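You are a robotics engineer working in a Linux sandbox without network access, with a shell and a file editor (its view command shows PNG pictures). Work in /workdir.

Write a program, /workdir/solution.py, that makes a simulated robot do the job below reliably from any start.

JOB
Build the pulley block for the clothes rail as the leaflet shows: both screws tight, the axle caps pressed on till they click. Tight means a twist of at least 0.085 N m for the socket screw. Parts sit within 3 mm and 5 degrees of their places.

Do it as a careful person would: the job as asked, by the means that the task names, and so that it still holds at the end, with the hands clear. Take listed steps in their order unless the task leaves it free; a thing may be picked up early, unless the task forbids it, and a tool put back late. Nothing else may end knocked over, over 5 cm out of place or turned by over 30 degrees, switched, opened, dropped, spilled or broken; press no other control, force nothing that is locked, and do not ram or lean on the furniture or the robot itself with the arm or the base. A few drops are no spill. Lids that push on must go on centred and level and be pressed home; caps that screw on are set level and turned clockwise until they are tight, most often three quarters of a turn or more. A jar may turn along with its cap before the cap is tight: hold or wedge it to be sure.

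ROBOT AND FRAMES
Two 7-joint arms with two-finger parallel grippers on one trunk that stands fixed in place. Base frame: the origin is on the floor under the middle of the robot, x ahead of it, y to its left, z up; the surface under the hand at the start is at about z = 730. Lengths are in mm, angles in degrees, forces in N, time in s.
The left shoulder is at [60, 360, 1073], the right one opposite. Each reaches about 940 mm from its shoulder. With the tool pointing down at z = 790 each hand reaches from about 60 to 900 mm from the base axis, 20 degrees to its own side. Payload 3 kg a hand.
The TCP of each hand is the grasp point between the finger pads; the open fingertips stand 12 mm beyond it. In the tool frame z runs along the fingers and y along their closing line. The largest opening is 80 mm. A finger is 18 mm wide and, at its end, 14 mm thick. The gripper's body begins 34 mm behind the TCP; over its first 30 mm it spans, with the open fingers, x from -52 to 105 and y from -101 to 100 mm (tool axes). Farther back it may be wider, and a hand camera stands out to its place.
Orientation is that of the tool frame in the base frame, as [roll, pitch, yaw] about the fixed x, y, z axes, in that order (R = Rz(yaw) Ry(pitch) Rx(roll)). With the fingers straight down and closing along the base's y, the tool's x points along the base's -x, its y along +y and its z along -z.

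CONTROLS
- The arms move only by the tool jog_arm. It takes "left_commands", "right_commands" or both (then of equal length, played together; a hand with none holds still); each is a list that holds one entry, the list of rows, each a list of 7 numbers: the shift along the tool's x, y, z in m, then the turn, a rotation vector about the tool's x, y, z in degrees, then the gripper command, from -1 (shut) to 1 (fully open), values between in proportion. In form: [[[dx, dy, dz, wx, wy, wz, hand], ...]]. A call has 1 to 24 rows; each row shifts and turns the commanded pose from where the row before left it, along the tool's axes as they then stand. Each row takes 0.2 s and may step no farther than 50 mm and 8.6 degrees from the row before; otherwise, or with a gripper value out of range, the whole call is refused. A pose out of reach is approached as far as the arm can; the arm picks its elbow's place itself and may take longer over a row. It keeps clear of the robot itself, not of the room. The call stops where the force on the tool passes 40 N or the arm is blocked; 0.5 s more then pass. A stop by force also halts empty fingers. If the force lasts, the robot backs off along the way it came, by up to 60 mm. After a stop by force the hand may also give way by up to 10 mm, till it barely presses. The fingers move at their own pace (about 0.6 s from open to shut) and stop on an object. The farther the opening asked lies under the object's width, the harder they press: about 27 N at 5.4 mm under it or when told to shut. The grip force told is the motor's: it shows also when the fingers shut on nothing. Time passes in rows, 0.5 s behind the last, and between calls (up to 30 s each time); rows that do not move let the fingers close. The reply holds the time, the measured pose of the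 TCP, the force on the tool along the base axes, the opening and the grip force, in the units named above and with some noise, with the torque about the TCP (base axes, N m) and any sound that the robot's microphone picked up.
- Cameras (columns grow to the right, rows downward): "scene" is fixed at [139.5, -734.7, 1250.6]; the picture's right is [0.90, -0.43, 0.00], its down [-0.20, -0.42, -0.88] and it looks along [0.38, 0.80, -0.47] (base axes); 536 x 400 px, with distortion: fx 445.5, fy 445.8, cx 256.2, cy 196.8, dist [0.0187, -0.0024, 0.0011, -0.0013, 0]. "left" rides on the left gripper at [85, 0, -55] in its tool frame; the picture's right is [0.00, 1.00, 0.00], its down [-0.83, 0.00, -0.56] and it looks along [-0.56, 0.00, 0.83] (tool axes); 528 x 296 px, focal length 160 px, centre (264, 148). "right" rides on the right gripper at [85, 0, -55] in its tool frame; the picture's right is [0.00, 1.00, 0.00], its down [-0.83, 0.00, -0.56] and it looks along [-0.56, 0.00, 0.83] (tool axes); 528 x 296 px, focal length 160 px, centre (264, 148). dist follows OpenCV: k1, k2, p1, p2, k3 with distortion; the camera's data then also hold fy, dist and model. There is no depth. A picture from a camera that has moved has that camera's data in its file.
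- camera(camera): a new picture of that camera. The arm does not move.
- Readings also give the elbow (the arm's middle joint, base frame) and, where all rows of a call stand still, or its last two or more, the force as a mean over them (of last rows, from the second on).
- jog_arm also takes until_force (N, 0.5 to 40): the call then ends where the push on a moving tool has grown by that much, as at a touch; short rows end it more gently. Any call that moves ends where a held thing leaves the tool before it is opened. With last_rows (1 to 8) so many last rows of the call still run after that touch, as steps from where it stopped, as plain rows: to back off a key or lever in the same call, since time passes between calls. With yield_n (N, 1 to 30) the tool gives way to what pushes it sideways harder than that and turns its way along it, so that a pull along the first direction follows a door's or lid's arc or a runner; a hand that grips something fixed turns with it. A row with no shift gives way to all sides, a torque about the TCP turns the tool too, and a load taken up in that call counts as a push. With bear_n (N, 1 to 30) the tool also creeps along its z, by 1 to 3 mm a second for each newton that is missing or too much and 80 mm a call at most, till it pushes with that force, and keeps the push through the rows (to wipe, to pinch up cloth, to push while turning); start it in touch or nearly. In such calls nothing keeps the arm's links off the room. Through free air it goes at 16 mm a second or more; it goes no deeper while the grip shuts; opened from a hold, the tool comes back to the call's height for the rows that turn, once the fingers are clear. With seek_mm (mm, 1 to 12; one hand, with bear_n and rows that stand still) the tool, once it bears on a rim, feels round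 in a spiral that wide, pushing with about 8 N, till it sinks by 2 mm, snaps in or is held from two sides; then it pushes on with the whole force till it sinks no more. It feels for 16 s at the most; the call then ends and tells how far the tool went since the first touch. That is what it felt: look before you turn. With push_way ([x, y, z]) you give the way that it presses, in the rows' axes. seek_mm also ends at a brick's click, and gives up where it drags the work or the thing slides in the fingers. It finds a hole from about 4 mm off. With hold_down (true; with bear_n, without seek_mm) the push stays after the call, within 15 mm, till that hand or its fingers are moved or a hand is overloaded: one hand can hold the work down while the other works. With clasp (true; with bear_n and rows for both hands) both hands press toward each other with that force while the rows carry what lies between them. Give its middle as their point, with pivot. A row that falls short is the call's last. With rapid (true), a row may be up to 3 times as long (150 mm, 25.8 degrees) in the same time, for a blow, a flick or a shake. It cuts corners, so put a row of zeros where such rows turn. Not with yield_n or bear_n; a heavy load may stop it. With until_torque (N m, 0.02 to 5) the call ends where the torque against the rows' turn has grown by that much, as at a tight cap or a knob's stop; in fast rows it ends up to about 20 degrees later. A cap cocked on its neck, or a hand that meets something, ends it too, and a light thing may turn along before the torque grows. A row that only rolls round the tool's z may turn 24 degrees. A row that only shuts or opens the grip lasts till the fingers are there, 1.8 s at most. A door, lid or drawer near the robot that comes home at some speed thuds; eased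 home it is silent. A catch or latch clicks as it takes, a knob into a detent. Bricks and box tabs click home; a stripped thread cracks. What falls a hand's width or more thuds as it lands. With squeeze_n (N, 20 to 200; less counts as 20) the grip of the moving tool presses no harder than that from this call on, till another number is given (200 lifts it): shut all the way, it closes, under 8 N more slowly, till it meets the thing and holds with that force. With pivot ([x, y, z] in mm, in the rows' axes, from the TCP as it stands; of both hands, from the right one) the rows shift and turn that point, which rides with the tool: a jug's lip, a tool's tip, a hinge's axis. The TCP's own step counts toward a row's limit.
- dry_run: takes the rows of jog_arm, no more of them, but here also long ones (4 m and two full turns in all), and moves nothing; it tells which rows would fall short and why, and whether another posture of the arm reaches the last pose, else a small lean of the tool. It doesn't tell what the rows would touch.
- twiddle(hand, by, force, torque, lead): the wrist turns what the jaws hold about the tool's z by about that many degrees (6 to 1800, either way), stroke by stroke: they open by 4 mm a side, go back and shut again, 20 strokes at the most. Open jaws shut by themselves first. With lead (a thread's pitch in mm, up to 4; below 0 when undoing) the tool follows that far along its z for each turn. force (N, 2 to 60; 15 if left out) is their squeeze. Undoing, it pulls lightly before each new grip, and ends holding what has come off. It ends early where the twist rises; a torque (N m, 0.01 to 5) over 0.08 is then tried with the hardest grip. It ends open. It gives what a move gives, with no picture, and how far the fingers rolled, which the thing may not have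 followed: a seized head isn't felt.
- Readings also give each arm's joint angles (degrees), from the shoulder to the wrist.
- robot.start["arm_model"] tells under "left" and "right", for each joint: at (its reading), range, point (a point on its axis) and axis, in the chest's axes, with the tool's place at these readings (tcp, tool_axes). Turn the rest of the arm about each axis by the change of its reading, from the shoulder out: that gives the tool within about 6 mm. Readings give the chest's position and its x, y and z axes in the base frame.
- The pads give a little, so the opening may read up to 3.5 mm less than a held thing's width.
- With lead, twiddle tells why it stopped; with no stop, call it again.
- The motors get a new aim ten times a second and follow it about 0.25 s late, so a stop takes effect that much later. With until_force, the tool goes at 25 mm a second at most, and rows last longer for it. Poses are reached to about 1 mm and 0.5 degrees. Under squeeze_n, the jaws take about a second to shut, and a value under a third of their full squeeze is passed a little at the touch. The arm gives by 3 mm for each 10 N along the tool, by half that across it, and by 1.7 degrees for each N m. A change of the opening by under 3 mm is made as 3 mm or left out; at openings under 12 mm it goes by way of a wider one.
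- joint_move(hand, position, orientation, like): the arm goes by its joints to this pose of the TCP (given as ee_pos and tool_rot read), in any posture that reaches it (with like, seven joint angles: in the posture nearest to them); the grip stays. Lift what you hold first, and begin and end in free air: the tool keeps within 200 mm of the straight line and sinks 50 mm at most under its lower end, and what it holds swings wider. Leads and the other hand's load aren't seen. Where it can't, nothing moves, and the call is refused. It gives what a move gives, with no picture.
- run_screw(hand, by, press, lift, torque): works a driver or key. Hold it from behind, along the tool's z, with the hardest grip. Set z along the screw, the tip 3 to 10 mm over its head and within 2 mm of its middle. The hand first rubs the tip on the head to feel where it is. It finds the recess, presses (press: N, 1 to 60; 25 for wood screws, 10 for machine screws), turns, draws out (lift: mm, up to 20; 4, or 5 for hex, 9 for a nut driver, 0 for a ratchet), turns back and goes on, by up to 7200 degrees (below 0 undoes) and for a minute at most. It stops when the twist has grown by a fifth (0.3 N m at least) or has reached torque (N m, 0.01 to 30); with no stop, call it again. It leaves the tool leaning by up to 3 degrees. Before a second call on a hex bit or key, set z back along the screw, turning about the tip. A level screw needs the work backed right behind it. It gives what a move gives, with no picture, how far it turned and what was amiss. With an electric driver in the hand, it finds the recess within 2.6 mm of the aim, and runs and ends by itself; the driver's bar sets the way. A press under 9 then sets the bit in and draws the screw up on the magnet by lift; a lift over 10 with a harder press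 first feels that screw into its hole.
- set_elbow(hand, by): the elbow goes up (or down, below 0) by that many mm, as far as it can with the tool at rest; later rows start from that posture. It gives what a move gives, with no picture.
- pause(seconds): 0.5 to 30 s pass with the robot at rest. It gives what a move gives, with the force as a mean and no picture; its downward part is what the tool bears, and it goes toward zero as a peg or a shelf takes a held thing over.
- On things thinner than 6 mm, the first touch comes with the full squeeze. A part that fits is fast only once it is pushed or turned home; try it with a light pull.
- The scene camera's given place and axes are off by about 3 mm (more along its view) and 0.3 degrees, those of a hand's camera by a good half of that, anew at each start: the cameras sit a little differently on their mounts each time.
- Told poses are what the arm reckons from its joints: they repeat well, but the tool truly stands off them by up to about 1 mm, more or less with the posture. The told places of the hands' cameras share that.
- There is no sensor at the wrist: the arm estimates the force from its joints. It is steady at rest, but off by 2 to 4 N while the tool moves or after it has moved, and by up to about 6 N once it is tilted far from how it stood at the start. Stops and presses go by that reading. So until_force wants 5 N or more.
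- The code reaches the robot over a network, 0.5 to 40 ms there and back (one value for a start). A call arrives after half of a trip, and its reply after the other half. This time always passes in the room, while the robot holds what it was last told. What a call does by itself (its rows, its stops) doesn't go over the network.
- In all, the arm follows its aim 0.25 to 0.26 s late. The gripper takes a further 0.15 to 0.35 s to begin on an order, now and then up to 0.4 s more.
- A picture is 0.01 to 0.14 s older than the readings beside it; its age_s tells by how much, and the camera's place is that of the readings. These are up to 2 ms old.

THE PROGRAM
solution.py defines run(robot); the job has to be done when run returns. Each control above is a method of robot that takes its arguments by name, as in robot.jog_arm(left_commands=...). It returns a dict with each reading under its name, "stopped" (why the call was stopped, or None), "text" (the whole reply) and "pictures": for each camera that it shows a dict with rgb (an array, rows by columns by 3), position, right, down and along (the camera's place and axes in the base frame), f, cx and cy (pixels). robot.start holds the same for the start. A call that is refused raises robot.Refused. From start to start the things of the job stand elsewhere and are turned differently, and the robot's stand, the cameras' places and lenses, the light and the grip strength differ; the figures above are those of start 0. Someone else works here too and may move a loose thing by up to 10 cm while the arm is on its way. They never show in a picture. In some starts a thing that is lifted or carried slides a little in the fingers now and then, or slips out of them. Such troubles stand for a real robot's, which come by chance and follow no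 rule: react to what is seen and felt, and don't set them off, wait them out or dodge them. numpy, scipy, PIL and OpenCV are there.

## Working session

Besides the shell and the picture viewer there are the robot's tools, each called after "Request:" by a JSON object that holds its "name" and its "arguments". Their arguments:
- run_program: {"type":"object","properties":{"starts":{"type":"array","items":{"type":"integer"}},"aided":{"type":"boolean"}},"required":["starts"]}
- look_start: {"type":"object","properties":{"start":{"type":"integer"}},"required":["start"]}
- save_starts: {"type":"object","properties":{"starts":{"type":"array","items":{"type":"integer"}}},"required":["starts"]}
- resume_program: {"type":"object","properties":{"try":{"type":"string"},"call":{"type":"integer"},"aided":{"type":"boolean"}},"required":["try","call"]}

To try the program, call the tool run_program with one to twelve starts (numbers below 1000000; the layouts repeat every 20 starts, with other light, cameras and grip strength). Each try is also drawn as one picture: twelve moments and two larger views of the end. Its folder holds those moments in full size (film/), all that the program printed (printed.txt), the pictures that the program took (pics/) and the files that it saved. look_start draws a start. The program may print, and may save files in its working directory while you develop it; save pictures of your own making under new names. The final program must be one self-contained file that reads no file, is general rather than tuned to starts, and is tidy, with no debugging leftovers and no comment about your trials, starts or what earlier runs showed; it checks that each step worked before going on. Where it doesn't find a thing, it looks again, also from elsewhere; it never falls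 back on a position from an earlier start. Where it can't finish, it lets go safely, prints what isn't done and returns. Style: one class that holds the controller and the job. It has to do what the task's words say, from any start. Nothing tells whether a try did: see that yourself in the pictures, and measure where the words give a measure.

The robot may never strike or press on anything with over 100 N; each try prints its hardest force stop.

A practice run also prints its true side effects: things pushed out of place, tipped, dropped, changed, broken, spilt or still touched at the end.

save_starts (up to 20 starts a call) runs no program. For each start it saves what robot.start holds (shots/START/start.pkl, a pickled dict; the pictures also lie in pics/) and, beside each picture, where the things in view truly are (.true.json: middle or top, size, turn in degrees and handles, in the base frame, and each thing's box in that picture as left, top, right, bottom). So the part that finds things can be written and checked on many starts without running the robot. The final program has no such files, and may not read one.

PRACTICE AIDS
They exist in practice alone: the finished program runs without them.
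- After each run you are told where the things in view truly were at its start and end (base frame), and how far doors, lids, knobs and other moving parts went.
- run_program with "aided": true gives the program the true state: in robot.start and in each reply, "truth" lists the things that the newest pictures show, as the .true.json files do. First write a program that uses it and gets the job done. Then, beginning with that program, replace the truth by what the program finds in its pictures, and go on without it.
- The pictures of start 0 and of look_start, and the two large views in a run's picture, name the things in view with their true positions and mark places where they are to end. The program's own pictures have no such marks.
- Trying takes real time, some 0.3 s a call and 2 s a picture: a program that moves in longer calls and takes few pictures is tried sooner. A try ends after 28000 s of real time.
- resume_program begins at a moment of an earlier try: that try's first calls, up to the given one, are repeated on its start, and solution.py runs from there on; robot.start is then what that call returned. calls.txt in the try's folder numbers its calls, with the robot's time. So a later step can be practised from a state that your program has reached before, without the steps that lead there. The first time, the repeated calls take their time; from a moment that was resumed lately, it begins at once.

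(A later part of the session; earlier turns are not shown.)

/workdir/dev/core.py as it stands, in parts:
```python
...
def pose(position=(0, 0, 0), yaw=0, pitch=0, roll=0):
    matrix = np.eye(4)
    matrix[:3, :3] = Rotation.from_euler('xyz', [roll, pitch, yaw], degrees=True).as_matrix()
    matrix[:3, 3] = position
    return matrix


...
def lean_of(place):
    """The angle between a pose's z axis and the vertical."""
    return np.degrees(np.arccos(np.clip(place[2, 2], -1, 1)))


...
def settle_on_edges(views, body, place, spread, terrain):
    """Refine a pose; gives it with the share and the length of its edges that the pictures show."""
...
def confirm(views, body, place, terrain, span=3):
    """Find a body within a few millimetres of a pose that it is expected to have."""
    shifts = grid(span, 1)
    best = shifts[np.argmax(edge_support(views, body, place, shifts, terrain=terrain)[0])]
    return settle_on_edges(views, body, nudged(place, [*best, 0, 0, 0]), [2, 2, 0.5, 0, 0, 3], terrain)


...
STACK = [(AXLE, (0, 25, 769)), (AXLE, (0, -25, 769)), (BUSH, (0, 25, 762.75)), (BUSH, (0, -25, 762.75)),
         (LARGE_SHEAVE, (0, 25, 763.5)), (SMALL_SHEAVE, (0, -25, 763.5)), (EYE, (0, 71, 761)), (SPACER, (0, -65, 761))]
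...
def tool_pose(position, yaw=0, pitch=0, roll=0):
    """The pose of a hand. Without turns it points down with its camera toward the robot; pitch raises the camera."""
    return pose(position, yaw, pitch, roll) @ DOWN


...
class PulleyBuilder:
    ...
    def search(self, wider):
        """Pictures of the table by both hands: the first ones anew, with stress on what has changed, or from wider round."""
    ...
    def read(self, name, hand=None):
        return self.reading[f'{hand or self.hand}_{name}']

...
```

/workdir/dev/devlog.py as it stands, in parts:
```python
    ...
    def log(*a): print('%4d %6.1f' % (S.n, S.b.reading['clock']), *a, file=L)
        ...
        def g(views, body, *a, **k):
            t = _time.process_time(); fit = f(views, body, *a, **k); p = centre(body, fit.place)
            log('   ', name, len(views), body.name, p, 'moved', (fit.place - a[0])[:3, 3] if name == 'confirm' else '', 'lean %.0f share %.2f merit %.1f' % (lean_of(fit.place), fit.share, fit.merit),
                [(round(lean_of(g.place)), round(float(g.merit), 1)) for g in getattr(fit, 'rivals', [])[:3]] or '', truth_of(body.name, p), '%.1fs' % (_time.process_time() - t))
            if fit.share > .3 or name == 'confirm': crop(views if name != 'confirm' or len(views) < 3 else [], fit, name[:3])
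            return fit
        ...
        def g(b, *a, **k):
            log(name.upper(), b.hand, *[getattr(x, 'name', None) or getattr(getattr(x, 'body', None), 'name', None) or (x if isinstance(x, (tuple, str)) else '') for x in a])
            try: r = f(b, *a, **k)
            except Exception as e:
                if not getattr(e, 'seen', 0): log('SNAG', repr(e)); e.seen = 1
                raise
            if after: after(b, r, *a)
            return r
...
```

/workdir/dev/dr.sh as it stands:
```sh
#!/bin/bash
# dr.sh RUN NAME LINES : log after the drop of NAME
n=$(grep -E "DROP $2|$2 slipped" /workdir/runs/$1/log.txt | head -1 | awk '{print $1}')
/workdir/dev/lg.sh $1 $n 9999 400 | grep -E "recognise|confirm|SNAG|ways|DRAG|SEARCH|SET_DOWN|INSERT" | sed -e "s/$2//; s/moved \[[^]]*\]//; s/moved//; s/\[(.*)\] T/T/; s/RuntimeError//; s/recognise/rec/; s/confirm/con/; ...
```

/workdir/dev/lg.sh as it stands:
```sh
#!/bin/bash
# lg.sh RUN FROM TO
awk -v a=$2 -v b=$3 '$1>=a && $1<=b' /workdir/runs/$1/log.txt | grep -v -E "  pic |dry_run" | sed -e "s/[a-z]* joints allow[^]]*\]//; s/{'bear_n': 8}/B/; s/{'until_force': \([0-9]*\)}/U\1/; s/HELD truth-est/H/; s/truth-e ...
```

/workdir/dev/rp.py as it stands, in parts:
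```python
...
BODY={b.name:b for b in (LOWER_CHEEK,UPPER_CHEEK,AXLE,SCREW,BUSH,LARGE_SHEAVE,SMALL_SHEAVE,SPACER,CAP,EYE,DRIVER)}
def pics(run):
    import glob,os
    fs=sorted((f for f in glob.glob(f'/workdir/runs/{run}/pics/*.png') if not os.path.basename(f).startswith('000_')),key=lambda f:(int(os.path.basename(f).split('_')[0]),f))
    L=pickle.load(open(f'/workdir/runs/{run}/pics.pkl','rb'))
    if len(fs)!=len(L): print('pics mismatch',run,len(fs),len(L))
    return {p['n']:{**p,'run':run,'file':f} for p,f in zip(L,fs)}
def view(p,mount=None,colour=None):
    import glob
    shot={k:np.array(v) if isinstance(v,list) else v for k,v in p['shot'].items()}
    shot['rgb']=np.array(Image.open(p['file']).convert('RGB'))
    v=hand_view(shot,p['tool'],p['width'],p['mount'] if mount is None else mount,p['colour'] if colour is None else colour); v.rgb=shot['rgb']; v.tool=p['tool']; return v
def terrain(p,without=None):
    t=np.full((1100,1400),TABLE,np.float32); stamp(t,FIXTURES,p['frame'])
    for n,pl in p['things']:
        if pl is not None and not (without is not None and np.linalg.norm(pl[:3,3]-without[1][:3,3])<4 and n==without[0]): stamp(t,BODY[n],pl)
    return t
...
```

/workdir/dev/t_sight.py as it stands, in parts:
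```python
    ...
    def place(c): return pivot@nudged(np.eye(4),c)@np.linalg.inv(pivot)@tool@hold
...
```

```bash
cd /workdir/dev; for r in 146 148 152 154; do echo "== $r"; grep -B1 -A14 "slipped" ../runs/024_start$r/log.txt | grep -E "slipped|recognise|trace|confirm 2|jog.*w 0\.|jog.* w [0-2]\." | sed -e 's/right joints allow.*//; s/left joints allow.*//; s/F \[.*Mz [-0-9.]*//; s/moved.*lean/lean/; s/\[(.*)\]//; s/  */ /g' | awk '!/jog/ || /HELD/' | cut -c1-150; done; ./dr.sh 024_start146 axle 14; ./dr.sh 024_start148 axle 10
```

```text
== 146
 76 121.0 jog l 11 [481.9 77. 812.4] [-74.9 0.3 -0.1] w 0.0 HELD truth-est [ -9.7 19.3 -50. ] tilt 90 yaw -157 
 76 121.0 SNAG RuntimeError('the axle slipped from the fingers')
 80 125.3 recognise 2 axle [469.5 86. 746.8] lean 90 share 0.38 merit 1.4 truth-est [ 2.5 11. 0.2] tilt 90 yaw -157 1.0s
 255 396.2 jog l 24 [429.3 70.9 795.9] [-167.4 -0.4 -0. ] w 0.0 HELD truth-est [-13.2 -2.4 -31.6] tilt 0 yaw -177 
 255 396.2 SNAG RuntimeError('the hanging eye slipped from the fingers')
 260 401.2 recognise 2 hanging eye [433.4 70.8 752.7] lean 0 share 0.71 merit 11.9 truth-est [-1.4 1.2 0.3] tilt 0 yaw -177 2.5s
 266 411.9 jog l 2 [416.4 71. 795.5] [-178.2 0.2 -0.1] w 0.0 HELD truth-est [ -6.4 -6.5 -31.8] tilt 0 yaw 173 
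 266 411.9 SNAG RuntimeError('the hanging eye slipped from the fingers')
 271 417.3 recognise 2 hanging eye [427.3 64.1 753. ] lean 0 share 0.72 merit 12.2 truth-est [-1.3 0.9 0. ] tilt 0 yaw 173 1.2s
 300 459.3 jog r 13 [523.2 -64.5 802.5] [90. 0.2 -0.1] w 0.0 HELD truth-est [ -5.2 -5.5 -27.8] tilt 0 yaw 166 
 300 459.3 SNAG RuntimeError('the spacer slipped from the fingers')
 305 464.3 confirm 2 spacer [521.6 -62. 761. ] lean 0 share 0.33 merit 0.5 truth-est [-3.6 -8. 4. ] tilt 0 yaw 166 0.0s
 305 464.3 recognise 2 spacer [516.5 -68.9 764.9] lean 0 share 0.85 merit 10.3 truth-est [ 1.5 -1.1 0.1] tilt 0 yaw 166 0.2s
== 148
 47 83.7 jog l 1 [499.7 164.6 812.2] [-75.2 0.2 0.1] w 0.0 HELD truth-est [ 0.2 0.6 -28.3] tilt 0 yaw -86 
 47 83.7 SNAG RuntimeError('the axle slipped from the fingers')
 52 89.1 confirm 2 axle [499.1 163.7 769.2] lean 0 share 0.54 merit 3.2 truth-est [ 0.9 1.3 -0.2] tilt 0 yaw -86 0.0s
 191 288.7 jog r 3 [ 407.8 -126.4 875.7] [124.2 0.1 0.2] w 0.0 HELD truth-est [ -0.8 -24.4 -111.7] tilt 0 yaw 114 
 191 288.7 SNAG RuntimeError('the hanging eye slipped from the fingers')
 195 293.0 recognise 2 hanging eye [ 404.5 -135.7 753.3] lean 0 share 0.41 merit 3.3 truth-est [ 11.5 -28.3 -0.3] tilt 0 yaw 114 2.6s
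 195 293.0 recognise 2 hanging eye [ 417.5 -165.4 753.9] lean 0 share 0.66 merit 11.4 truth-est [-1.5 1.4 -0.9] tilt 0 yaw 114 2.2s
 199 302.4 recognise 2 hanging eye [ 417.7 -165.1 753.5] lean 0 share 0.66 merit 10.5 truth-est [-1.7 1.1 -0.5] tilt 0 yaw 114 1.3s
== 152
 99 151.0 jog l 9 [374.3 -15.1 789.6] [-89.8 -0.2 0. ] w 0.0 HELD truth-est [ -7.3 -0.7 -31.8] tilt 0 yaw -162 
 99 151.0 SNAG RuntimeError('the flanged bush slipped from the fingers')
 103 155.3 recognise 2 flanged bush [367.6 -15.2 750.6] lean 0 share 0.78 merit 10.4 truth-est [-0.6 -0.8 0.4] tilt 0 yaw -162 0.3s
 179 264.1 jog l 18 [580.7 167.5 789.5] [-75.1 0.2 0.2] w 0.0 HELD truth-est [ 15.4 61.2 -32.9] tilt 0 yaw -176 
 179 264.1 SNAG RuntimeError('the small sheave slipped from the fingers')
 184 269.2 recognise 2 small sheave [590.9 162.7 749.5] lean 0 share 0.02 merit -7.1 truth-est [ 5.1 66.3 -0.5] tilt 0 yaw -176 0.6s
 184 269.2 recognise 2 small sheave [601.4 239.3 765.9] lean 51 share 0.29 merit -0.2 truth-est [ -5.4 -10.3 -16.9] tilt 0 yaw -176 1.3s
 184 269.2 recognise 2 small sheave [596.5 229.9 749.8] lean 0 share 0.73 merit 10.9 truth-est [-0.5 -0.9 -0.8] tilt 0 yaw -176 1.4s
 184 269.2 recognise 2 small sheave [615.6 234.8 753.3] lean 11 share 0.22 merit -2.0 truth-est [-19.6 -5.8 -4.3] tilt 0 yaw -176 1.1s
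 184 269.2 recognise 2 small sheave [627.7 261.5 745.1] lean 41 share 0.22 merit -1.2 truth-est [-31.7 -32.5 3.9] tilt 0 yaw -176 1.2s
 184 269.2 recognise 2 small sheave [585. 237. 762.2] lean 48 share 0.29 merit -0.2 truth-est [ 11. -8. -13.2] tilt 0 yaw -176 1.3s
 184 269.2 recognise 2 small sheave [596.2 259.5 737.4] lean 0 share 0.14 merit -2.8 truth-est [ -0.2 -30.5 11.6] tilt 0 yaw -176 0.4s
 215 325.4 jog r 24 [ 403.9 -140.3 796.5] [-49.5 -0.1 0.2] w 0.0 HELD truth-est [-12.4 -13.5 -32.2] tilt 0 yaw 120 
 215 325.4 SNAG RuntimeError('the hanging eye slipped from the fingers')
 220 331.4 recognise 2 hanging eye [ 406.6 -164.9 753.5] lean 0 share 0.46 merit 4.6 truth-est [-4.6 -1.1 -0.5] tilt 0 yaw 120 1.3s
== 154
 208 302.8 jog r 11 [365.6 -76.9 795.2] [90. 4.9 0.2] w 0.0 HELD truth-est [-45.6 -6.3 -31.9] tilt 0 yaw -164 
 208 302.8 SNAG RuntimeError('the spacer slipped from the fingers')
 212 307.5 recognise 2 spacer [362.6 -67.3 751.8] lean 90 share 0.02 merit -4.8 truth-est [-42.6 -15.7 1.2] tilt 0 yaw -164 0.2s
 212 307.5 recognise 2 spacer [319.6 -81.8 753. ] lean 0 share 0.73 merit 8.3 truth-est [ 0.4 -1.2 -0. ] tilt 0 yaw -164 0.1s
 212 307.5 recognise 2 spacer [312.4 -68. 751.8] lean 90 share 0.25 merit -0.9 truth-est [ 7.6 -15. 1.2] tilt 0 yaw -164 0.1s
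 212 307.5 recognise 2 spacer [325. -85.2 753. ] lean 0 share 0.23 merit -1.3 truth-est [-5. 2.2 0. ] tilt 0 yaw -164 0.1s
 212 307.5 recognise 2 spacer [324. -67.3 751.8] lean 90 share 0.25 merit -0.9 truth-est [ -4. -15.7 1.2] tilt 0 yaw -164 0.1s
 212 307.5 recognise 2 spacer [311.3 -81.9 751.8] lean 90 share 0.22 merit -1.4 truth-est [ 8.7 -1.1 1.2] tilt 0 yaw -164 0.1s
 223 321.3 jog r 9 [447.3 -68.4 802.1] [89.9 5.3 0.1] w 0.0 HELD truth-est [-48.3 -2.1 -39. ] tilt 0 yaw -165 
 223 321.3 SNAG RuntimeError('the spacer slipped from the fingers')
 227 326.0 confirm 2 spacer [475. -64.5 760.9] lean 0 share 0.12 merit -3.1 truth-est [-76. -5.5 -7.9] tilt 0 yaw -165 0.0s
 227 326.0 recognise 2 spacer [455.1 -58.1 767.5] lean 65 share 0.13 merit -2.6 truth-est [-56.1 -11.9 -14.5] tilt 0 yaw -165 0.4s
 227 326.0 recognise 2 spacer [398.2 -68.9 753. ] lean 0 share 0.73 merit 7.0 truth-est [ 0.8 -1.1 0. ] tilt 0 yaw -165 0.1s
 227 326.0 recognise 2 spacer [ 246.7 -400.4 741. ] lean 0 share 0.46 merit 1.6 truth-est [152.3 330.4 12. ] tilt 0 yaw -165 0.1s
 227 326.0 recognise 2 spacer [ 240.8 -473.6 739.7] lean 90 share 0.56 merit 2.3 truth-est [158.2 403.6 13.3] tilt 0 yaw -165 0.1s
 227 326.0 recognise 2 spacer [ 245. -465.7 739.8] lean 90 share 0.48 merit 1.7 truth-est [154. 395.7 13.2] tilt 0 yaw -165 0.1s
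 227 326.0 recognise 2 spacer [ 241.3 -502.8 741.3] lean 0 share 0.49 merit 1.8 truth-est [157.7 432.8 11.7] tilt 0 yaw -165 0.1s
 227 326.0 recognise 2 spacer [398.2 -68.9 753. ] lean 0 share 0.73 merit 7.0 truth-est [ 0.8 -1.1 -0. ] tilt 0 yaw -165 0.1s
76 SNAG ('the slipped from the fingers')
80 rec 2 [469.5 86. 746.8] lean 90 0.38 1.4 T [2.5 11. 0.2] tilt 90 yaw -157
93 rec 2 [475.8 97. 747.2] lean 90 0.48 3.3 T [-3.8 0. -0.2] tilt 90 yaw -157
93 ways 0 []
96 con 1 [474.9 97.2 747.2] lean 90 0.53 2.7 T [-2.9 -0.2 -0.2] tilt 90 yaw -157
96 con 3 [475.5 97. 747.2] lean 90 0.49 4.2 T [-3.5 0. -0.2] tilt 90 yaw -157
98 ways 12 ('cost 10', ([-68.5, 15. , 0. ]), ([26.6, 15. , -0. ]), 'lean 90')
98 SET_DOWN left 
107 rec 2 [606.4 177.9 746.8] lean 90 0.64 6.2 T [-0.4 0.1 0.2] tilt 90 yaw -63
120 rec 2 [606.2 177.9 746.7] lean 90 0.60 5.5 T [-0.2 0.1 0.3] tilt 90 yaw -63
123 con 1 [606.8 178.1 746.8] lean 90 0.58 2.9 T [-0.8 -0.1 0.2] tilt 90 yaw -63
123 con 3 [606.2 177.9 746.7] lean 90 0.60 6.3 T [-0.2 0.1 0.3] tilt 90 yaw -63
125 ways 31 ('cost 59', ([26.4, -25. , 0. ]), ([-45., 65., -0.]), 'lean 0')
125 INSERT left 
47 SNAG ('the slipped from the fingers')
52 con 2 [499.1 163.7 769.2] 0.54 3.2 T [0.9 1.3 -0.2] tilt 0 yaw -86
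55 con 1 [499.2 163.5 769.2] 0.66 3.5 T [0.8 1.5 -0.2] tilt 0 yaw -86
58 ways 800 ('cost 3', ([-75., -0., 0.]), ([-90., -0., 0.]), 'lean 0')
58 INSERT left 
68 con 1 [524.6 22.5 769. ] 0.80 5.1 T [0.4 1.5 0. ] tilt 0 yaw -101
80 con 2 [444. 164.1 768.9] 0.56 3.5 T [1. 0.9 0.1] tilt 0 yaw -90
83 con 1 [444.3 163.4 768.9] 0.65 3.4 T [0.7 1.6 0.1] tilt 0 yaw -90
86 ways 800 ('cost 0', ([-75., -0., 0.]), ([-75., -0., 0.]), 'lean 0')
86 INSERT left 
```

```bash
cd /workdir/dev; cat > t_stat.py <<'EOF'
import glob,re,collections,numpy as np
D=collections.defaultdict(list)
for f in sorted(glob.glob('../runs/0{17,19,21,24}*/log.txt'))+[f for f in sorted(glob.glob('../runs/*/log.txt')) if int(f.split('/')[2][:3])>=17]:
    ctx=''
    for l in open(f):
        w=l.split()
        if len(w)>2 and w[2] in('FIND','TAKE','CHECK_SEATED'): ctx=w[2]
        m=re.search(r'confirm (\d) ([a-z ]+?) \[(.*?)\] moved \[(.*?)\] lean (\d+) share (\S+) merit (\S+).*truth-est \[(.*?)\] tilt (\d+)',l)
        if m and int(m[1])<3 and int(m[5])<3:
            e=np.array(m[8].split(),float); mv=np.linalg.norm(np.array(m[4].split(),float)); true=np.linalg.norm(e[:2])<3.5 and abs(e[2])<2.5 and int(m[9])%180<10
            if ctx!='TAKE': D[m[2],ctx[:4],'T' if true else 'F'].append((float(m[6]),round(mv,1)))
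for k in sorted(D):
    v=sorted(D[k],reverse=k[2]=='F'); print(*k,len(v),' '.join('%.2f/%.1f'%x for x in v[:7]))
EOF
python3 t_stat.py
```

```text
axle CHEC T 74 0.45/0.1 0.60/0.3 0.67/0.5 0.67/0.9 0.73/0.9 0.73/1.1 0.73/1.1
axle FIND F 14 0.45/4.0 0.43/0.6 0.33/4.8 0.31/6.6 0.28/5.4 0.23/4.8 0.18/4.2
axle FIND T 93 0.39/0.3 0.42/0.6 0.42/1.3 0.43/0.8 0.46/0.7 0.46/0.7 0.46/0.9
axle cap CHEC T 19 0.43/0.4 0.50/0.4 0.52/0.9 0.52/1.4 0.53/0.5 0.53/1.9 0.54/0.2
axle cap FIND T 1 0.54/0.8
flanged bush CHEC T 52 0.57/1.1 0.60/1.6 0.61/2.2 0.67/0.3 0.69/0.7 0.70/1.8 0.71/0.9
flanged bush FIND F 1 0.08/2.4
flanged bush FIND T 2 0.65/1.2 0.82/1.1
hanging eye CHEC F 3 0.71/3.9 0.71/3.1 0.63/3.5
hanging eye CHEC T 34 0.60/0.4 0.60/1.0 0.61/1.2 0.63/0.8 0.63/0.8 0.63/1.5 0.64/0.3
hanging eye FIND F 1 0.73/1.0
hanging eye FIND T 11 0.76/1.9 0.77/1.9 0.77/2.0 0.78/1.7 0.78/1.9 0.79/1.5 0.79/1.7
hex screwdriver CHEC F 4 0.53/5.1 0.50/5.1 0.46/5.9 0.04/3.2
hex screwdriver CHEC T 12 0.49/2.7 0.50/1.0 0.50/2.1 0.50/4.8 0.51/2.0 0.52/0.7 0.53/0.7
hex screwdriver FIND F 4 0.44/6.4 0.44/6.4 0.42/6.4 0.42/6.4
hex screwdriver FIND T 40 0.40/2.9 0.44/5.0 0.44/5.0 0.44/5.1 0.44/5.1 0.47/3.5 0.47/3.5
large sheave CHEC T 26 0.56/1.8 0.57/1.2 0.59/0.8 0.61/1.4 0.62/0.7 0.63/0.9 0.63/1.0
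large sheave FIND T 3 0.60/1.6 0.63/1.6 0.70/1.4
small sheave CHEC T 26 0.57/0.8 0.60/1.8 0.60/2.2 0.60/2.2 0.61/2.1 0.61/2.4 0.63/0.2
small sheave FIND T 1 0.78/2.0
socket screw CHEC F 3 0.48/3.4 0.47/2.7 0.43/3.9
socket screw CHEC T 49 0.36/2.0 0.36/2.1 0.37/1.6 0.38/0.2 0.41/1.3 0.41/3.6 0.43/1.5
socket screw FIND F 26 0.30/5.3 0.28/4.1 0.27/4.5 0.25/4.1 0.24/3.5 0.24/3.1 0.24/2.9
socket screw FIND T 79 0.37/0.2 0.44/2.5 0.48/0.9 0.49/0.1 0.49/0.5 0.49/0.9 0.52/0.1
spacer CHEC F 2 0.58/1.5 0.54/6.3
spacer CHEC T 35 0.65/0.5 0.66/1.6 0.69/0.9 0.69/1.1 0.70/0.6 0.70/1.0 0.70/1.6
spacer FIND F 3 0.77/2.2 0.33/3.6 0.12/0.6
spacer FIND T 4 0.82/0.9 0.85/0.4 0.85/1.1 0.85/1.8
upper cheek CHEC T 38 0.42/0.5 0.49/0.5 0.50/0.4 0.50/0.5 0.52/0.6 0.52/0.6 0.52/0.7
upper cheek FIND T 41 0.49/0.6 0.52/0.9 0.54/0.6 0.54/0.9 0.55/0.5 0.55/0.7 0.56/0.3
```

```bash
cd /workdir/dev; grep -E "confirm 2 (hanging eye.*share 0.73|spacer.*share 0.77|axle \[.*share 0.43)|confirm 1 (spacer.*share 0.58|hanging eye.*share 0.(71|63) )" ../runs/0{17,19,21,24}*/log.txt | sed 's/  */ /g; s/..\/runs\///' | cut -c1-200; s(){ ./lg.sh $1 $2 $3 260 | cut -d' ' -f2,4- | cut -c1-${4:-190}; }; s 021_start135 176 192 140 | grep -v -E "^[0-9]+ [rl] 1 "; echo; s 021_start143 128 143 140| grep -v -E "^[0-9]+ [rl] 1 "
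```

```text
017_start104/log.txt: 164 252.1 confirm 1 hanging eye [576.5 -14. 761.5] moved [0.6 0. 0.5] lean 0 share 0.63 merit 5.9 truth-est [-0.5 -1. -0.5] tilt 0 yaw -89 0.0s
017_start109/log.txt: 200 316.8 confirm 1 hanging eye [447.7 -38.1 753.9] moved [0.5 0.1 0.4] lean 0 share 0.71 merit 8.0 truth-est [ 1.3 -0.9 -0.9] tilt 0 yaw -7 0.0s
019_start120/log.txt: 159 236.1 confirm 1 hanging eye [470.4 338.2 740.6] moved [ 1. -1. -0.5] lean 0 share 0.71 merit 8.9 truth-est [0.6 0.8 0.4] tilt 0 yaw -49 0.0s
019_start124/log.txt: 166 270.6 confirm 1 hanging eye [480.4 -23.5 753.4] moved [0.6 0.2 0.2] lean 0 share 0.71 merit 7.8 truth-est [ 0.6 1.5 -0.4] tilt 0 yaw 32 0.0s
019_start125/log.txt: 205 327.8 confirm 1 hanging eye [515.4 120.9 756.8] moved [-0.1 0. 0. ] lean 90 share 0.63 merit 5.2 truth-est [-0.4 -0.9 0.2] tilt 90 yaw -72 0.0s
019_start126/log.txt: 53 87.7 confirm 2 axle [445.5 163.9 768.8] moved [-0.2 -0.7 -0.2] lean 0 share 0.43 merit 1.7 truth-est [-0.5 1.1 0.2] tilt 0 yaw -90 0.0s
019_start127/log.txt: 163 259.2 confirm 1 hanging eye [525.1 34.7 760.3] moved [-0.8 -2.2 -0.7] lean 0 share 0.71 merit 9.1 truth-est [-1.1 1.3 0.7] tilt 0 yaw -90 0.0s
019_start130/log.txt: 217 334.6 confirm 1 hanging eye [624.6 -13.2 761.2] moved [-0.7 -0.3 0.2] lean 0 share 0.63 merit 5.8 truth-est [ 0.4 -0.8 -0.2] tilt 0 yaw -90 0.0s
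019_start131/log.txt: 45 78.2 confirm 2 axle [574.4 25.4 768.9] moved [-0.5 0.4 -0.1] lean 0 share 0.43 merit 2.0 truth-est [1.6 4.6 8.1] tilt 0 yaw -90 0.0s
021_start132/log.txt: 134 207.7 confirm 1 hanging eye [526.4 38.8 761.5] moved [0.8 1.2 0.5] lean 0 share 0.63 merit 6.0 truth-est [-0.4 -2.8 -0.5] tilt 0 yaw -90 0.0s
021_start133/log.txt: 171 263.2 confirm 1 hanging eye [332. 311.7 752.4] moved [ 1.2 -0.1 -0.9] lean 0 share 0.71 merit 9.2 truth-est [-2. 0.3 0.6] tilt 0 yaw -20 0.0s
021_start134/log.txt: 137 203.4 confirm 1 hanging eye [474.5 86.7 760.4] moved [-0.1 -0.7 -0.6] lean 0 share 0.71 merit 8.9 truth-est [0.5 0.3 0.6] tilt 0 yaw -89 0.0s
021_start135/log.txt: 135 218.7 confirm 1 hanging eye [473.4 33.9 761. ] moved [-0.1 -3.5 0. ] lean 0 share 0.63 merit 7.0 truth-est [1.6 4.1 4. ] tilt 8 yaw -90 0.0s
021_start135/log.txt: 140 223.9 confirm 2 hanging eye [473.6 37.9 761.8] moved [-0.4 0.5 0.8] lean 0 share 0.73 merit 12.0 truth-est [1.4 0.1 3.2] tilt 8 yaw -90 0.1s
021_start136/log.txt: 188 280.5 confirm 1 hanging eye [335.4 180.2 752.3] moved [ 1.6 0.5 -0.9] lean 0 share 0.71 merit 9.1 truth-est [-0.4 0.8 0.7] tilt 0 yaw -5 0.0s
021_start136/log.txt: 247 378.6 confirm 2 spacer [ 475.5 -117.1 761.6] moved [ 0.2 -2.1 0.6] lean 0 share 0.77 merit 7.4 truth-est [-1.5 1.1 1.4] tilt 12 yaw -30 0.0s
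021_start137/log.txt: 143 209.5 confirm 1 hanging eye [475.6 34.1 760. ] moved [ 0.6 -3. -1. ] lean 0 share 0.71 merit 8.9 truth-est [0.4 0.9 1. ] tilt 0 yaw -90 0.0s
021_start139/log.txt: 160 240.3 confirm 1 hanging eye [475.8 131.4 760.5] moved [ 0.9 -3.8 -0.5] lean 0 share 0.71 merit 9.0 truth-est [0.2 3.6 0.5] tilt 0 yaw -91 0.0s
021_start143/log.txt: 90 144.1 confirm 1 hanging eye [317.7 -21.1 753.9] moved [-0. -0.2 0.4] lean 0 share 0.63 merit 6.3 truth-est [ 0.3 -1.9 -0.9] tilt 0 yaw -77 0.0s
021_start143/log.txt: 101 158.1 confirm 1 hanging eye [475.3 137.7 761.4] moved [0.4 0. 0.4] lean 0 share 0.71 merit 7.3 truth-est [-0.3 -1.7 -0.4] tilt 0 yaw -90 0.0s
024_start146/log.txt: 251 389.2 confirm 1 hanging eye [371.8 62.2 752.6] moved [-1.3 1.4 -0.5] lean 0 share 0.71 merit 9.1 truth-est [ 0.2 -0.2 0.4] tilt 0 yaw 139 0.0s
024_start149/log.txt: 195 298.4 confirm 1 hanging eye [575.3 -15.6 761.3] moved [-0. -1.1 0.3] lean 0 share 0.71 merit 7.3 truth-est [-0.3 0.6 -0.3] tilt 0 yaw -90 0.0s
024_start150/log.txt: 203 308.5 confirm 1 spacer [ 538.7 -106.5 752.9] moved [-0.2 -0.6 -0.1] lean 0 share 0.58 merit 3.7 truth-est [-0.7 1.5 0.1] tilt 0 yaw 152 0.0s
024_start151/log.txt: 195 298.0 confirm 1 hanging eye [575.2 81.5 761.1] moved [-0.2 -3.1 0.1] lean 0 share 0.71 merit 6.6 truth-est [-0.2 3.5 -0.1] tilt 0 yaw -89 0.0s
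024_start151/log.txt: 222 339.5 confirm 1 spacer [575.7 -66.3 761.1] moved [0.5 1.4 0.1] lean 0 share 0.58 merit 3.1 truth-est [-0.7 1.3 1.9] tilt 12 yaw 150 0.0s
176 sight upper cheek tip [-0.2 -0.2 0. ] lean 0.1 share 0.52 T [1. 1.1 -0.4] tilt 0 yaw -90
176 host [0. 0. 0.]
177 r 12 U6 [474.2 -50.9 784.2] [89.9 -0.4 0. ] F [-1.1, 1.4, 1.4] w 51.6 H [1. 0.7 -0.6] tilt 1 yaw -90 STOP
178 r 2 U9 [474.3 -50.4 784.2] [90.3 -0.1 -0.2] F [-1.3, 2.0, 1.4] w 51.6 H [0.9 1.2 -0.6] tilt 1 yaw -90 STOP
179 r 3 {'bear_n': 10, 'seek_mm': 3, 'push_way': [0.0017453283658983086, 0.00349064609865885, 0.9999923845803574]} [475.9 -48.1 781.4] [90.4
182 r 2 [475.8 -48.1 781.4] [90. 0.3 0.1] F [-1.7, 1.1, 0.9] w 61.5 
182 CHECK_SEATED right upper cheek (0, 0, 778)
183 r 2 [475.1 -47.3 813.5] [90. -0.1 -0.1] F [-0.8, 0.4, 0.6] w 61.5 
184 r 3 [476.1 -47.7 813.3] [90. 0.3 0.1] F [-1.5, 0.4, 0.7] w 61.5 
185 confirm 1 upper cheek [475.4 -46.9 778.7] moved [1.5 2.5 0.7] share 0.66 merit 8.5 T [0.6 0.9 -0.7] tilt 0 yaw -90
185 FIND right upper cheek
187 r 5 [471.6 -14. 867.8] [97. -0.1 -0.1] F [-0.2, 0.3, 0.6] w 61.5 
189 r 12 [507.7 -35.4 867.7] [21.7 -0.2 -0. ] F [-0.3, -0.2, 1.6] w 61.5 
190 confirm 2 upper cheek [475.1 -46.5 778.4] moved [1.2 2.9 0.4] share 0.62 merit 10.8 T [0.9 0.5 -0.4] tilt 0 yaw -90
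190 recognise 2 upper cheek [475.1 -46.5 778.4] moved share 0.62 merit 10.8 [(0, 10.8), (0, 10.8), (0, 10.8)] T [0.9 0.5 -0.4] tilt 0 yaw -9
190 SNAG RuntimeError('the upper cheek is not in its seat')
190 COVER right
190 FIT right upper cheek (0, 0, 778)
190 FIND right upper cheek
191 r 8 [488.6 -16.3 868.8] [66.6 -0.2 -0.1] F [-0.6, -0.1, 1.9] w 61.5 

128 confirm 2 upper cheek [572.4 49.6 758.1] moved [0. -0.1 0.1] share 0.62 merit 11.6 T [0.6 1.4 -0.1] tilt 0 yaw -90
128 TAKE left upper cheek 
130 l 5 [572.8 47.7 785.4] [-89.9 0.1 -0.1] F [-0.2, -1.8, -0.4] w 65.7 
131 confirm 1 upper cheek [572.4 49.9 758.3] moved [-0. 0.2 0.1] share 0.54 merit 6.1 T [0.6 1.1 -0.3] tilt 0 yaw -90
131 confirm 3 upper cheek [572.4 49.8 758.3] moved [-0. 0.2 0.1] share 0.60 merit 13.0 T [0.6 1.2 -0.3] tilt 0 yaw -90
132 l 7 U7 [572.2 47.2 760.8] [-89.9 0.1 -0.1] F [-1.3, -1.0, 1.0] w 65.7 
133 l 2 [572.4 47.4 760.9] [-89.9 0.1 -0.1] F [-1.1, -1.1, 1.0] w 51.6 
133 ways 13 ('cost 21', ([-90., -0., 0.]), ([-90., -0., 0.]), 'lean 0')
133 INSERT left 
133 SIGHT left 
135 l 7 [474.9 47.5 814.2] [-89.9 0.1 -0.1] F [-0.5, -1.8, -1.7] w 51.6 H [0.1 1.1 -0.4] tilt 0 yaw -90 
136 sight upper cheek tip [-0.1 0.1 0. ] lean 0.1 share 0.49 T [0.2 1. -0.4] tilt 0 yaw -90
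136 host [0. 0. 0.]
137 l 12 U6 [474.4 47.3 786.2] [-90. 0.2 -0.1] F [0.0, 0.6, 0.5] w 51.6 H [0.7 1.2 -5.4] tilt 0 yaw -90 STOP
138 l 3 U9 [474.5 47.3 786.1] [-89.9 0.2 -0.1] F [-0.5, 0.6, 0.4] w 51.6 H [0.6 1.2 -5.3] tilt 0 yaw -90 STOP
139 l 3 {'bear_n': 10, 'seek_mm': 3, 'push_way': [-0.003490651415223732, 0.0017453177327606498, 0.9999923845803572]} [476.8 48.1 784. ] [-90
141 l 2 U9 [476.6 47.8 784. ] [-89.4 0. 0. ] F [0.3, -1.5, 0.1] w 51.6 H [0.5 1.7 -3.2] tilt 0 yaw -90 STOP
141 SNAG RuntimeError('the upper cheek does not go into its seat')
141 COVER left
141 INSERT left 
141 SIGHT left 
142 l 2 [477.3 47.9 813.9] [-89.4 0. 0. ] F [-0.6, 0.9, 0.0] w 51.6 H [0.8 1.6 -3.1] tilt 0 yaw -89 
143 l 7 [572.8 48.2 785.6] [-89.4 0. 0. ] F [0.6, -3.3, 2.3] w 51.6 H [0.3 1.3 -2.8] tilt 0 yaw -89 
```

```bash
cd /workdir/dev; s(){ ./lg.sh $1 $2 $3 260 | cut -d' ' -f2,4- | cut -c1-${4:-190}; }; s 024_start151 211 240 140 | grep -v -E "^[0-9]+ [rl] 1 \[" | sed 's/{.bear_n.*}/SEEK/'; echo; s 021_start135 124 133 140| grep -v -E "^[0-9]+ [rl] 1 \["| sed 's/{.bear_n.*}/SEEK/'
```

```text
211 r 6 U7 [437.3 -275.1 762. ] [75.1 0. 0.1] F [0.5, -1.0, 1.8] w 33.9 
212 r 2 [437.3 -275.1 762. ] [75.1 -0. -0. ] F [0.4, -1.0, 1.9] w 19.3 
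212 ways 239 ('cost 1', ([75., -0., 0.]), ([89.8, -0. , 0. ]), 'lean 0')
212 INSERT right 
212 SIGHT right 
213 r 2 [436.8 -275.7 793.8] [75.1 0. 0.1] F [-0.8, -0.8, 0.5] w 19.3 H [0.2 2.7 0.5] tilt 0 yaw 135 
214 r 13 [575.4 -67.4 794.5] [89.5 0.1 0.1] F [-0.2, 0.9, -0.4] w 19.3 H [-0.4 2.5 0.8] tilt 0 yaw 150 
215 sight spacer tip [0.1 1. -0. ] lean 0.1 share 0.68 T [-0.4 1.5 0.9] tilt 0 yaw 150
215 host [0.3 -0.6 0.1]
217 r 9 U6 [575.3 -69.6 773.6] [89.9 0.1 0.1] F [0.3, 0.6, 3.2] w 19.3 H [-0.3 1.7 0.8] tilt 1 yaw 150 | STOP
218 r 2 U9 [575.7 -67.5 771.9] [90. 0.1 0. ] F [-3.1, 1.6, 9.3] w 19.3 H [-0.7 0.6 0.5] tilt 9 yaw 150 
219 r 2 [575.7 -67.5 771.9] [89.9 0.1 0.1] F [-0.7, -0.2, 1.5] w 29.4 
219 CHECK_SEATED right spacer (0, -65, 761)
221 r 3 [574.9 -66.9 796.6] [89.9 0.1 0.1] F [-0.4, -1.6, 2.6] w 29.4 
222 confirm 1 spacer [575.7 -66.3 761.1] moved [0.5 1.4 0.1] share 0.58 merit 3.1 T [-0.7 1.3 1.9] tilt 12 yaw 150
222 COVER right
222 FIT right upper cheek (0, 0, 778)
222 FIND right upper cheek
224 r 7 [670.6 35.4 848.5] [90.5 -0.1 -0.1] F [1.2, 0.2, 0.2] w 29.4 
226 r 12 [705.2 8.7 847.6] [15.5 -0.2 0.2] F [-0.9, 0.1, 0.4] w 29.4 
227 confirm 2 upper cheek [673.1 -1. 758. ] moved [-0.3 -0. -0. ] share 0.56 merit 9.3 T [-0.1 2. 0. ] tilt 0 yaw -90
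227 TAKE right upper cheek 
229 r 12 [673.1 -3.2 787.8] [89.9 -0.1 0. ] F [1.4, -0.1, 2.3] w 66.4 
230 confirm 1 upper cheek [673.3 -1.4 758. ] moved [0.2 -0.4 0.1] share 0.61 merit 7.6 T [-0.3 2.4 -0. ] tilt 0 yaw -90
230 confirm 3 upper cheek [673.2 -1.3 757.9] moved [0.1 -0.2 -0. ] share 0.58 merit 12.2 T [-0.2 2.3 0.1] tilt 0 yaw -90
231 r 7 U7 [672.9 -3.3 761.5] [89.8 -0.1 0. ] F [1.1, -1.2, 2.0] w 66.4 
232 r 2 [673. -3.3 761.5] [89.8 -0.1 0. ] F [0.9, -0.9, 2.0] w 51.5 
232 ways 10 ('cost 21', ([89.8, -0. , 0. ]), ([89.8, -0. , 0. ]), 'lean 0')
232 INSERT right 
232 SIGHT right 
234 r 7 [575.5 -2.5 814. ] [89.8 -0.1 0. ] F [-0.6, -0.8, 0.7] w 51.5 H [-0.5 1.5 0.5] tilt 0 yaw -90 
235 sight upper cheek tip [-0.2 -0.1 -0. ] lean 0.0 share 0.46 T [-0.3 1.6 0.5] tilt 0 yaw -90
235 host [0. 0. 0.]
236 r 12 U6 [575.5 -2.4 781.5] [89.8 -0.2 0. ] F [0.3, -1.8, 2.3] w 51.5 H [-0.3 2.5 0. ] tilt 0 yaw -90 | STOP
237 r 2 [575.5 -2.5 781.5] [89.8 -0.2 0. ] F [0.5, -1.8, 2.2] w 61.6 
237 CHECK_SEATED right upper cheek (0, 0, 778)
238 r 2 [575.1 -2.5 813.7] [89.8 -0.2 0. ] F [0.3, -0.7, 1.4] w 61.6 
239 r 3 [575.1 -2.6 813.6] [89.8 -0.2 0. ] F [0.6, -0.9, 1.7] w 61.6 
240 confirm 1 upper cheek [575.4 -0.2 777.8] moved [-0. 0.4 -0.2] share 0.56 merit 6.3 T [-0.4 2.2 0.2] tilt 0 yaw -90
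240 FIT right socket screw (0, 71, 772.5)
240 OVERLOOK right socket screw

125 l 9 U6 [474.3 20.3 776.9] [-90.1 -0.3 0.4] F [1.5, -1.2, 0.3] w 30.0 H [1.1 1.1 1.3] tilt 1 yaw -90 STOP
127 l 2 U9 [474.4 21.6 776.4] [-90. 0.3 0.5] F [0.0, -1.4, 0.3] w 30.0 H [1. 0.6 1.6] tilt 1 yaw -90 STOP
128 l 3 SEEK [473.9 19.6 774.2] [-89.
130 l 1 U9 [473.8 19.9 774.1] [-90.1 0.2 0.2] F [-2.8, -1.2, 14.3] w 30.0 H [1.6 1.3 4. ] tilt 8 yaw -90 
131 l 2 [473.7 19.7 774.3] [-90.1 0.2 0.3] F [2.3, -0.8, 0.6] w 39.9 
131 CHECK_SEATED left hanging eye (0, 71, 761)
```

```bash
cd /workdir/dev; cat > t_gap.py <<'EOF'
import glob,re,collections,numpy as np
D=collections.defaultdict(list)
for f in sorted(glob.glob('../runs/0[12][0-9]*/log.txt')):
    if int(f.split('/')[2][:3])<17: continue
    L=open(f).read().split('\n'); grip=None
    for i,l in enumerate(L):
        m=re.search(r'CHECK_SEATED \w+ (spacer|hanging eye)',l)
        if not m: continue
        j=max(k for k in range(i) if 'INSERT' in L[k]); seg=L[j:i]
        z=lambda l: float(re.search(r'\[([^]]*)\] \[',l)[1].split()[2])
        zg=z([x for x in L[:j] if ' jog ' in x][-1]); 
        c3=[x for x in L[:j] if 'confirm 3' in x][-1]; zo=float(re.search(r'\[([^]]*)\]',c3)[1].split()[2]); zo=753 if zo>747 and zo<757 else 741 if zo<747 else zo
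        us=[x for x in seg if 'until' in x]; tilt=[x for x in L[i:i+8] if 'confirm' in x]
        t=re.search(r'tilt (\d+)',tilt[0]) if tilt else None
        sg=[x for x in seg if ' sight ' in x]
        D[m[1]].append((round(z(us[-1])-zg-(761-zo),1),int(t[1]) if t else -1,len(us),any('seek' in x for x in seg),f[13:21][-3:]))
for k in D: print(k,' '.join('%.1f/%d/%d%s'%(g,t,n,'s'*s) for g,t,n,s,r in sorted(D[k])))
EOF
python3 t_gap.py
```

```text
hanging eye -0.3/0/1 -0.3/0/1 -0.3/0/1 -0.3/0/2 -0.3/0/3s -0.2/0/1 -0.2/0/1 -0.2/0/1 -0.1/0/1 -0.1/0/2 -0.1/0/3s -0.1/0/3s 0.0/0/1 0.0/0/1 0.0/0/1 0.0/0/1 0.0/0/2 0.0/0/2 0.0/0/3s 0.1/0/1 0.1/0/1 0.1/0/1 0.1/0/1 0.1/0/1 0.1/0/3s 0.1/0/3s 0.2/0/1 0.2/0/3s 0.2/0/3s 0.3/0/2 0.3/0/3s 0.4/0/1 0.6/0/1 0.7/0/1 0.8/0/3s 1.0/0/3s 1.3/8/3s
spacer -0.9/0/3s -0.6/0/2 -0.5/0/3s -0.4/0/1 -0.3/0/1 -0.3/0/1 -0.3/0/2 -0.3/0/2 -0.3/0/2 -0.2/0/1 -0.2/0/1 -0.2/0/1 -0.2/0/1 -0.2/0/2 -0.2/0/2 -0.2/0/2 -0.2/0/3s -0.2/0/3s -0.2/0/3s -0.1/0/1 -0.1/0/2 -0.1/0/2 -0.1/0/2 0.0/0/2 0.1/0/1 0.1/0/1 0.1/0/1 0.1/0/1 0.1/0/1 0.1/0/2 0.1/0/3s 0.2/0/2 0.3/0/1 0.3/0/2 0.5/12/3s 0.6/0/3s 1.9/12/2
```

```bash
cd /workdir/dev; cat > t_ins.py <<'EOF'
import glob,re,collections,numpy as np
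from core import *
np.set_printoptions(suppress=True,precision=2,linewidth=200)
D=collections.defaultdict(list)
for f in sorted(glob.glob('../runs/0[12][0-9]*/log.txt')):
    if int(f.split('/')[2][:3])<17: continue
    L=open(f).read().split('\n')
    for i,l in enumerate(L):
        m=re.search(r' sight ([a-z ]+) tip \[(.*?)\]',l)
        if not m or m[1] in('axle',): continue
        c=np.array(m[2].split(),float); h=np.array(re.search(r'host \[(.*?)\]',L[i+1])[1].split(),float) if 'host' in L[i+1] else None
        if h is None or abs(c[2])>1: continue
        us=[]
        for x in L[i+2:i+14]:
            if ' jog ' not in x: break
            if 'until' in x or 'seek' in x: us.append(x)
        if not us: continue
        pv=lambda x:[np.array(a.split(),float) for a in re.findall(r'\[([^],]*)\]',x)[:2]]
        p0,a=pv(us[0]); p1=pv(us[-1])[0]; R=tool_pose(p0,*a)[:3,:3]
        D[m[1]].append([*(c@R)[:2],*(np.r_[h[:2],0]@R)[:2],len(us)>1,len(us)>2,*((p1-p0)@R)[:2]])
for k,v in D.items():
    v=np.array(v); bad=v[:,4]>0
    print(k,len(v),'retry %.2f seek %.2f'%tuple(v[:,4:6].mean(0)),'held',v[:,:2].mean(0),v[:,:2].std(0),'host',v[:,2:4].mean(0),v[:,2:4].std(0))
    if bad.any(): print('     bad: held',v[bad,:2].mean(0),'host',v[bad,2:4].mean(0),'shift to final',v[bad,6:].mean(0),v[bad,6:].std(0),'| good held',v[~bad,:2].mean(0),'host',v[~bad,2:4].mean(0))
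    if bad.sum()>8:
        for ax in 0,1:
            A=np.c_[v[bad,ax],v[bad,2+ax],np.ones(bad.sum())]; print('       regress axis',ax,np.linalg.lstsq(A,v[bad,6+ax],rcond=None)[0])
EOF
python3 t_ins.py
```

```text
flanged bush 54 retry 0.07 seek 0.06 held [-0.29  0.2 ] [0.41 0.65] host [-0.34  0.15] [0.54 0.46]
     bad: held [-0.37  0.43] host [-0.24  0.45] shift to final [-0.32 -0.53] [1.49 0.9 ] | good held [-0.28  0.19] host [-0.34  0.13]
large sheave 26 retry 0.15 seek 0.00 held [ 0.26 -0.13] [0.44 0.83] host [-0.28  0.13] [0.36 0.39]
     bad: held [ 0.69 -0.4 ] host [-0.54 -0.01] shift to final [ 0.09 -0.19] [0.42 0.57] | good held [ 0.18 -0.08] host [-0.24  0.15]
small sheave 25 retry 0.64 seek 0.16 held [0.06 0.  ] [0.59 0.69] host [-0.72  0.  ] [0.5  0.38]
     bad: held [0.23 0.06] host [-0.63  0.03] shift to final [-0.24  0.01] [1.15 0.54] | good held [-0.26 -0.1 ] host [-0.88 -0.05]
       regress axis 0 [-0.52 -0.38 -0.36]
       regress axis 1 [ 0.21 -0.2   0.01]
spacer 38 retry 0.63 seek 0.24 held [-0.71 -0.03] [0.45 0.63] host [-0.27 -0.09] [0.56 0.54]
     bad: held [-0.78 -0.2 ] host [-0.28  0.04] shift to final [-0.24 -0.28] [1.29 0.96] | good held [-0.57  0.27] host [-0.24 -0.3 ]
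       regress axis 0 [-0.46 -1.11 -0.91]
       regress axis 1 [ 0.34 -0.12 -0.21]
upper cheek 36 retry 0.14 seek 0.08 held [0.07 0.06] [0.22 0.72] host [0. 0.] [0. 0.]
     bad: held [ 0.08 -0.34] host [0. 0.] shift to final [-0.16  0.98] [1.41 1.5 ] | good held [0.07 0.13] host [0. 0.]
socket screw 27 retry 0.89 seek 0.85 held [0.28 0.12] [0.51 1.23] host [-0.19  0.27] [0.39 0.39]
     bad: held [0.27 0.18] host [-0.17  0.23] shift to final [-0.08 -0.38] [1.16 1.19] | good held [ 0.4  -0.36] host [-0.34  0.61]
       regress axis 0 [ 0.65  0.64 -0.14]
       regress axis 1 [ 0.18 -0.23 -0.36]
hanging eye 33 retry 0.39 seek 0.24 held [-0.54  0.02] [1.08 0.7 ] host [0.09 0.18] [0.42 0.46]
     bad: held [-0.92  0.05] host [-0.02  0.35] shift to final [-0.71  0.07] [1.25 1.15] | good held [-0.29  0.01] host [0.16 0.07]
       regress axis 0 [ 0.64 -2.13 -0.17]
       regress axis 1 [ 0.72 -1.06  0.4 ]
hex screwdriver 5 retry 0.60 seek 0.60 held [0.26 0.41] [0.4  0.43] host [-0.38 -0.19] [0.49 0.28]
     bad: held [0.06 0.3 ] host [0. 0.] shift to final [-0.92  0.13] [0.38 0.26] | good held [0.55 0.57] host [-0.95 -0.47]
axle cap 17 retry 0.12 seek 0.00 held [-0.18  0.4 ] [0.43 0.49] host [0.11 0.02] [0.73 0.49]
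     bad: held [0.06 0.03] host [ 0.18 -0.27] shift to final [1.11 0.72] [0.37 0.01] | good held [-0.21  0.45] host [0.09 0.06]
```

```bash
cd /workdir/dev; cat > t_tilt.py <<'EOF'
from rp import *
import glob,re,os,collections
D=collections.defaultdict(list)
for d in sorted(glob.glob('../runs/0{19,21,24}*'))+[d for d in sorted(glob.glob('../runs/*')) if os.path.basename(d)[:3] in('019','021','024')]:
    run=os.path.basename(d); P=None; ctx=''
    for l in open(d+'/log.txt'):
        w=l.split()
        if len(w)>2 and w[2] in('FIND','TAKE','CHECK_SEATED'): ctx=w[2]
        m=re.search(r'confirm ([12]) (spacer|hanging eye) .*share (\S+).*tilt (\d+)',l)
        if not m or ctx=='TAKE' or float(m[3])<.4: continue
        P=P or pics(run); n=int(w[0]); ps=[P[k] for k in sorted(P) if k<=n][-int(m[1]):]; V=[view(p) for p in ps]; b=BODY[m[2]]
        seat=[s for q,s in STACK if q is b][0]; place=ps[-1]['frame']@pose(seat); ter=terrain(ps[-1],(b.name,place))
        f=confirm(V,b,place,ter); g=settle_on_edges(V,b,f.place,[1,1,1.5,6,6,2],ter)
        D[m[2],m[1]].append((round(lean_of(g.place),1),round(g.place[2,3]-761,1),int(m[4]),round(g.share-f.share,2)))
for k in D: print(k,len(D[k]),sorted(D[k],reverse=True)[:8],[x for x in D[k] if x[2]>3])
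EOF
timeout 550 python3 t_tilt.py | sed 's/np.float64//g'
```

```text
('hanging eye', '1') 32 [((6.6), (-1.4), 8, (0.07)), ((3.0), (-0.1), 0, (0.13)), ((3.0), (-1.6), 0, (0.03)), ((2.9), (-0.7), 0, (0.06)), ((2.8), (0.0), 0, (0.11)), ((2.8), (-0.1), 0, (0.15)), ((2.8), (-0.2), 0, (0.1)), ((2.6), (-0.1), 0, (0.06))] [((6.6), (-1.4), 8, (0.07))]
('spacer', '1') 32 [((10.3), (-1.7), 12, (0.16)), ((6.5), (0.6), 12, (0.11)), ((4.6), (0.2), 0, (0.04)), ((4.4), (0.5), 0, (0.05)), ((4.0), (0.3), 0, (0.02)), ((4.0), (-0.8), 0, (0.03)), ((3.9), (-0.2), 0, (0.02)), ((3.8), (0.3), 0, (0.08))] [((10.3), (-1.7), 12, (0.16)), ((6.5), (0.6), 12, (0.11))]
('hanging eye', '2') 9 [((8.2), (0.9), 8, (0.06)), ((2.3), (-0.1), 0, (-0.01)), ((2.1), (-0.4), 0, (-0.0)), ((1.9), (0.2), 0, (-0.02)), ((1.7), (-0.9), 0, (-0.02)), ((1.3), (0.4), 0, (0.01)), ((0.6), (0.3), 0, (0.01)), ((0.5), (0.4), 0, (-0.01))] [((8.2), (0.9), 8, (0.06))]
('spacer', '2') 3 [((10.3), (1.4), 12, (0.12)), ((2.1), (-0.1), 0, (0.01)), ((1.7), (-0.4), 0, (0.01))] [((10.3), (1.4), 12, (0.12))]
```

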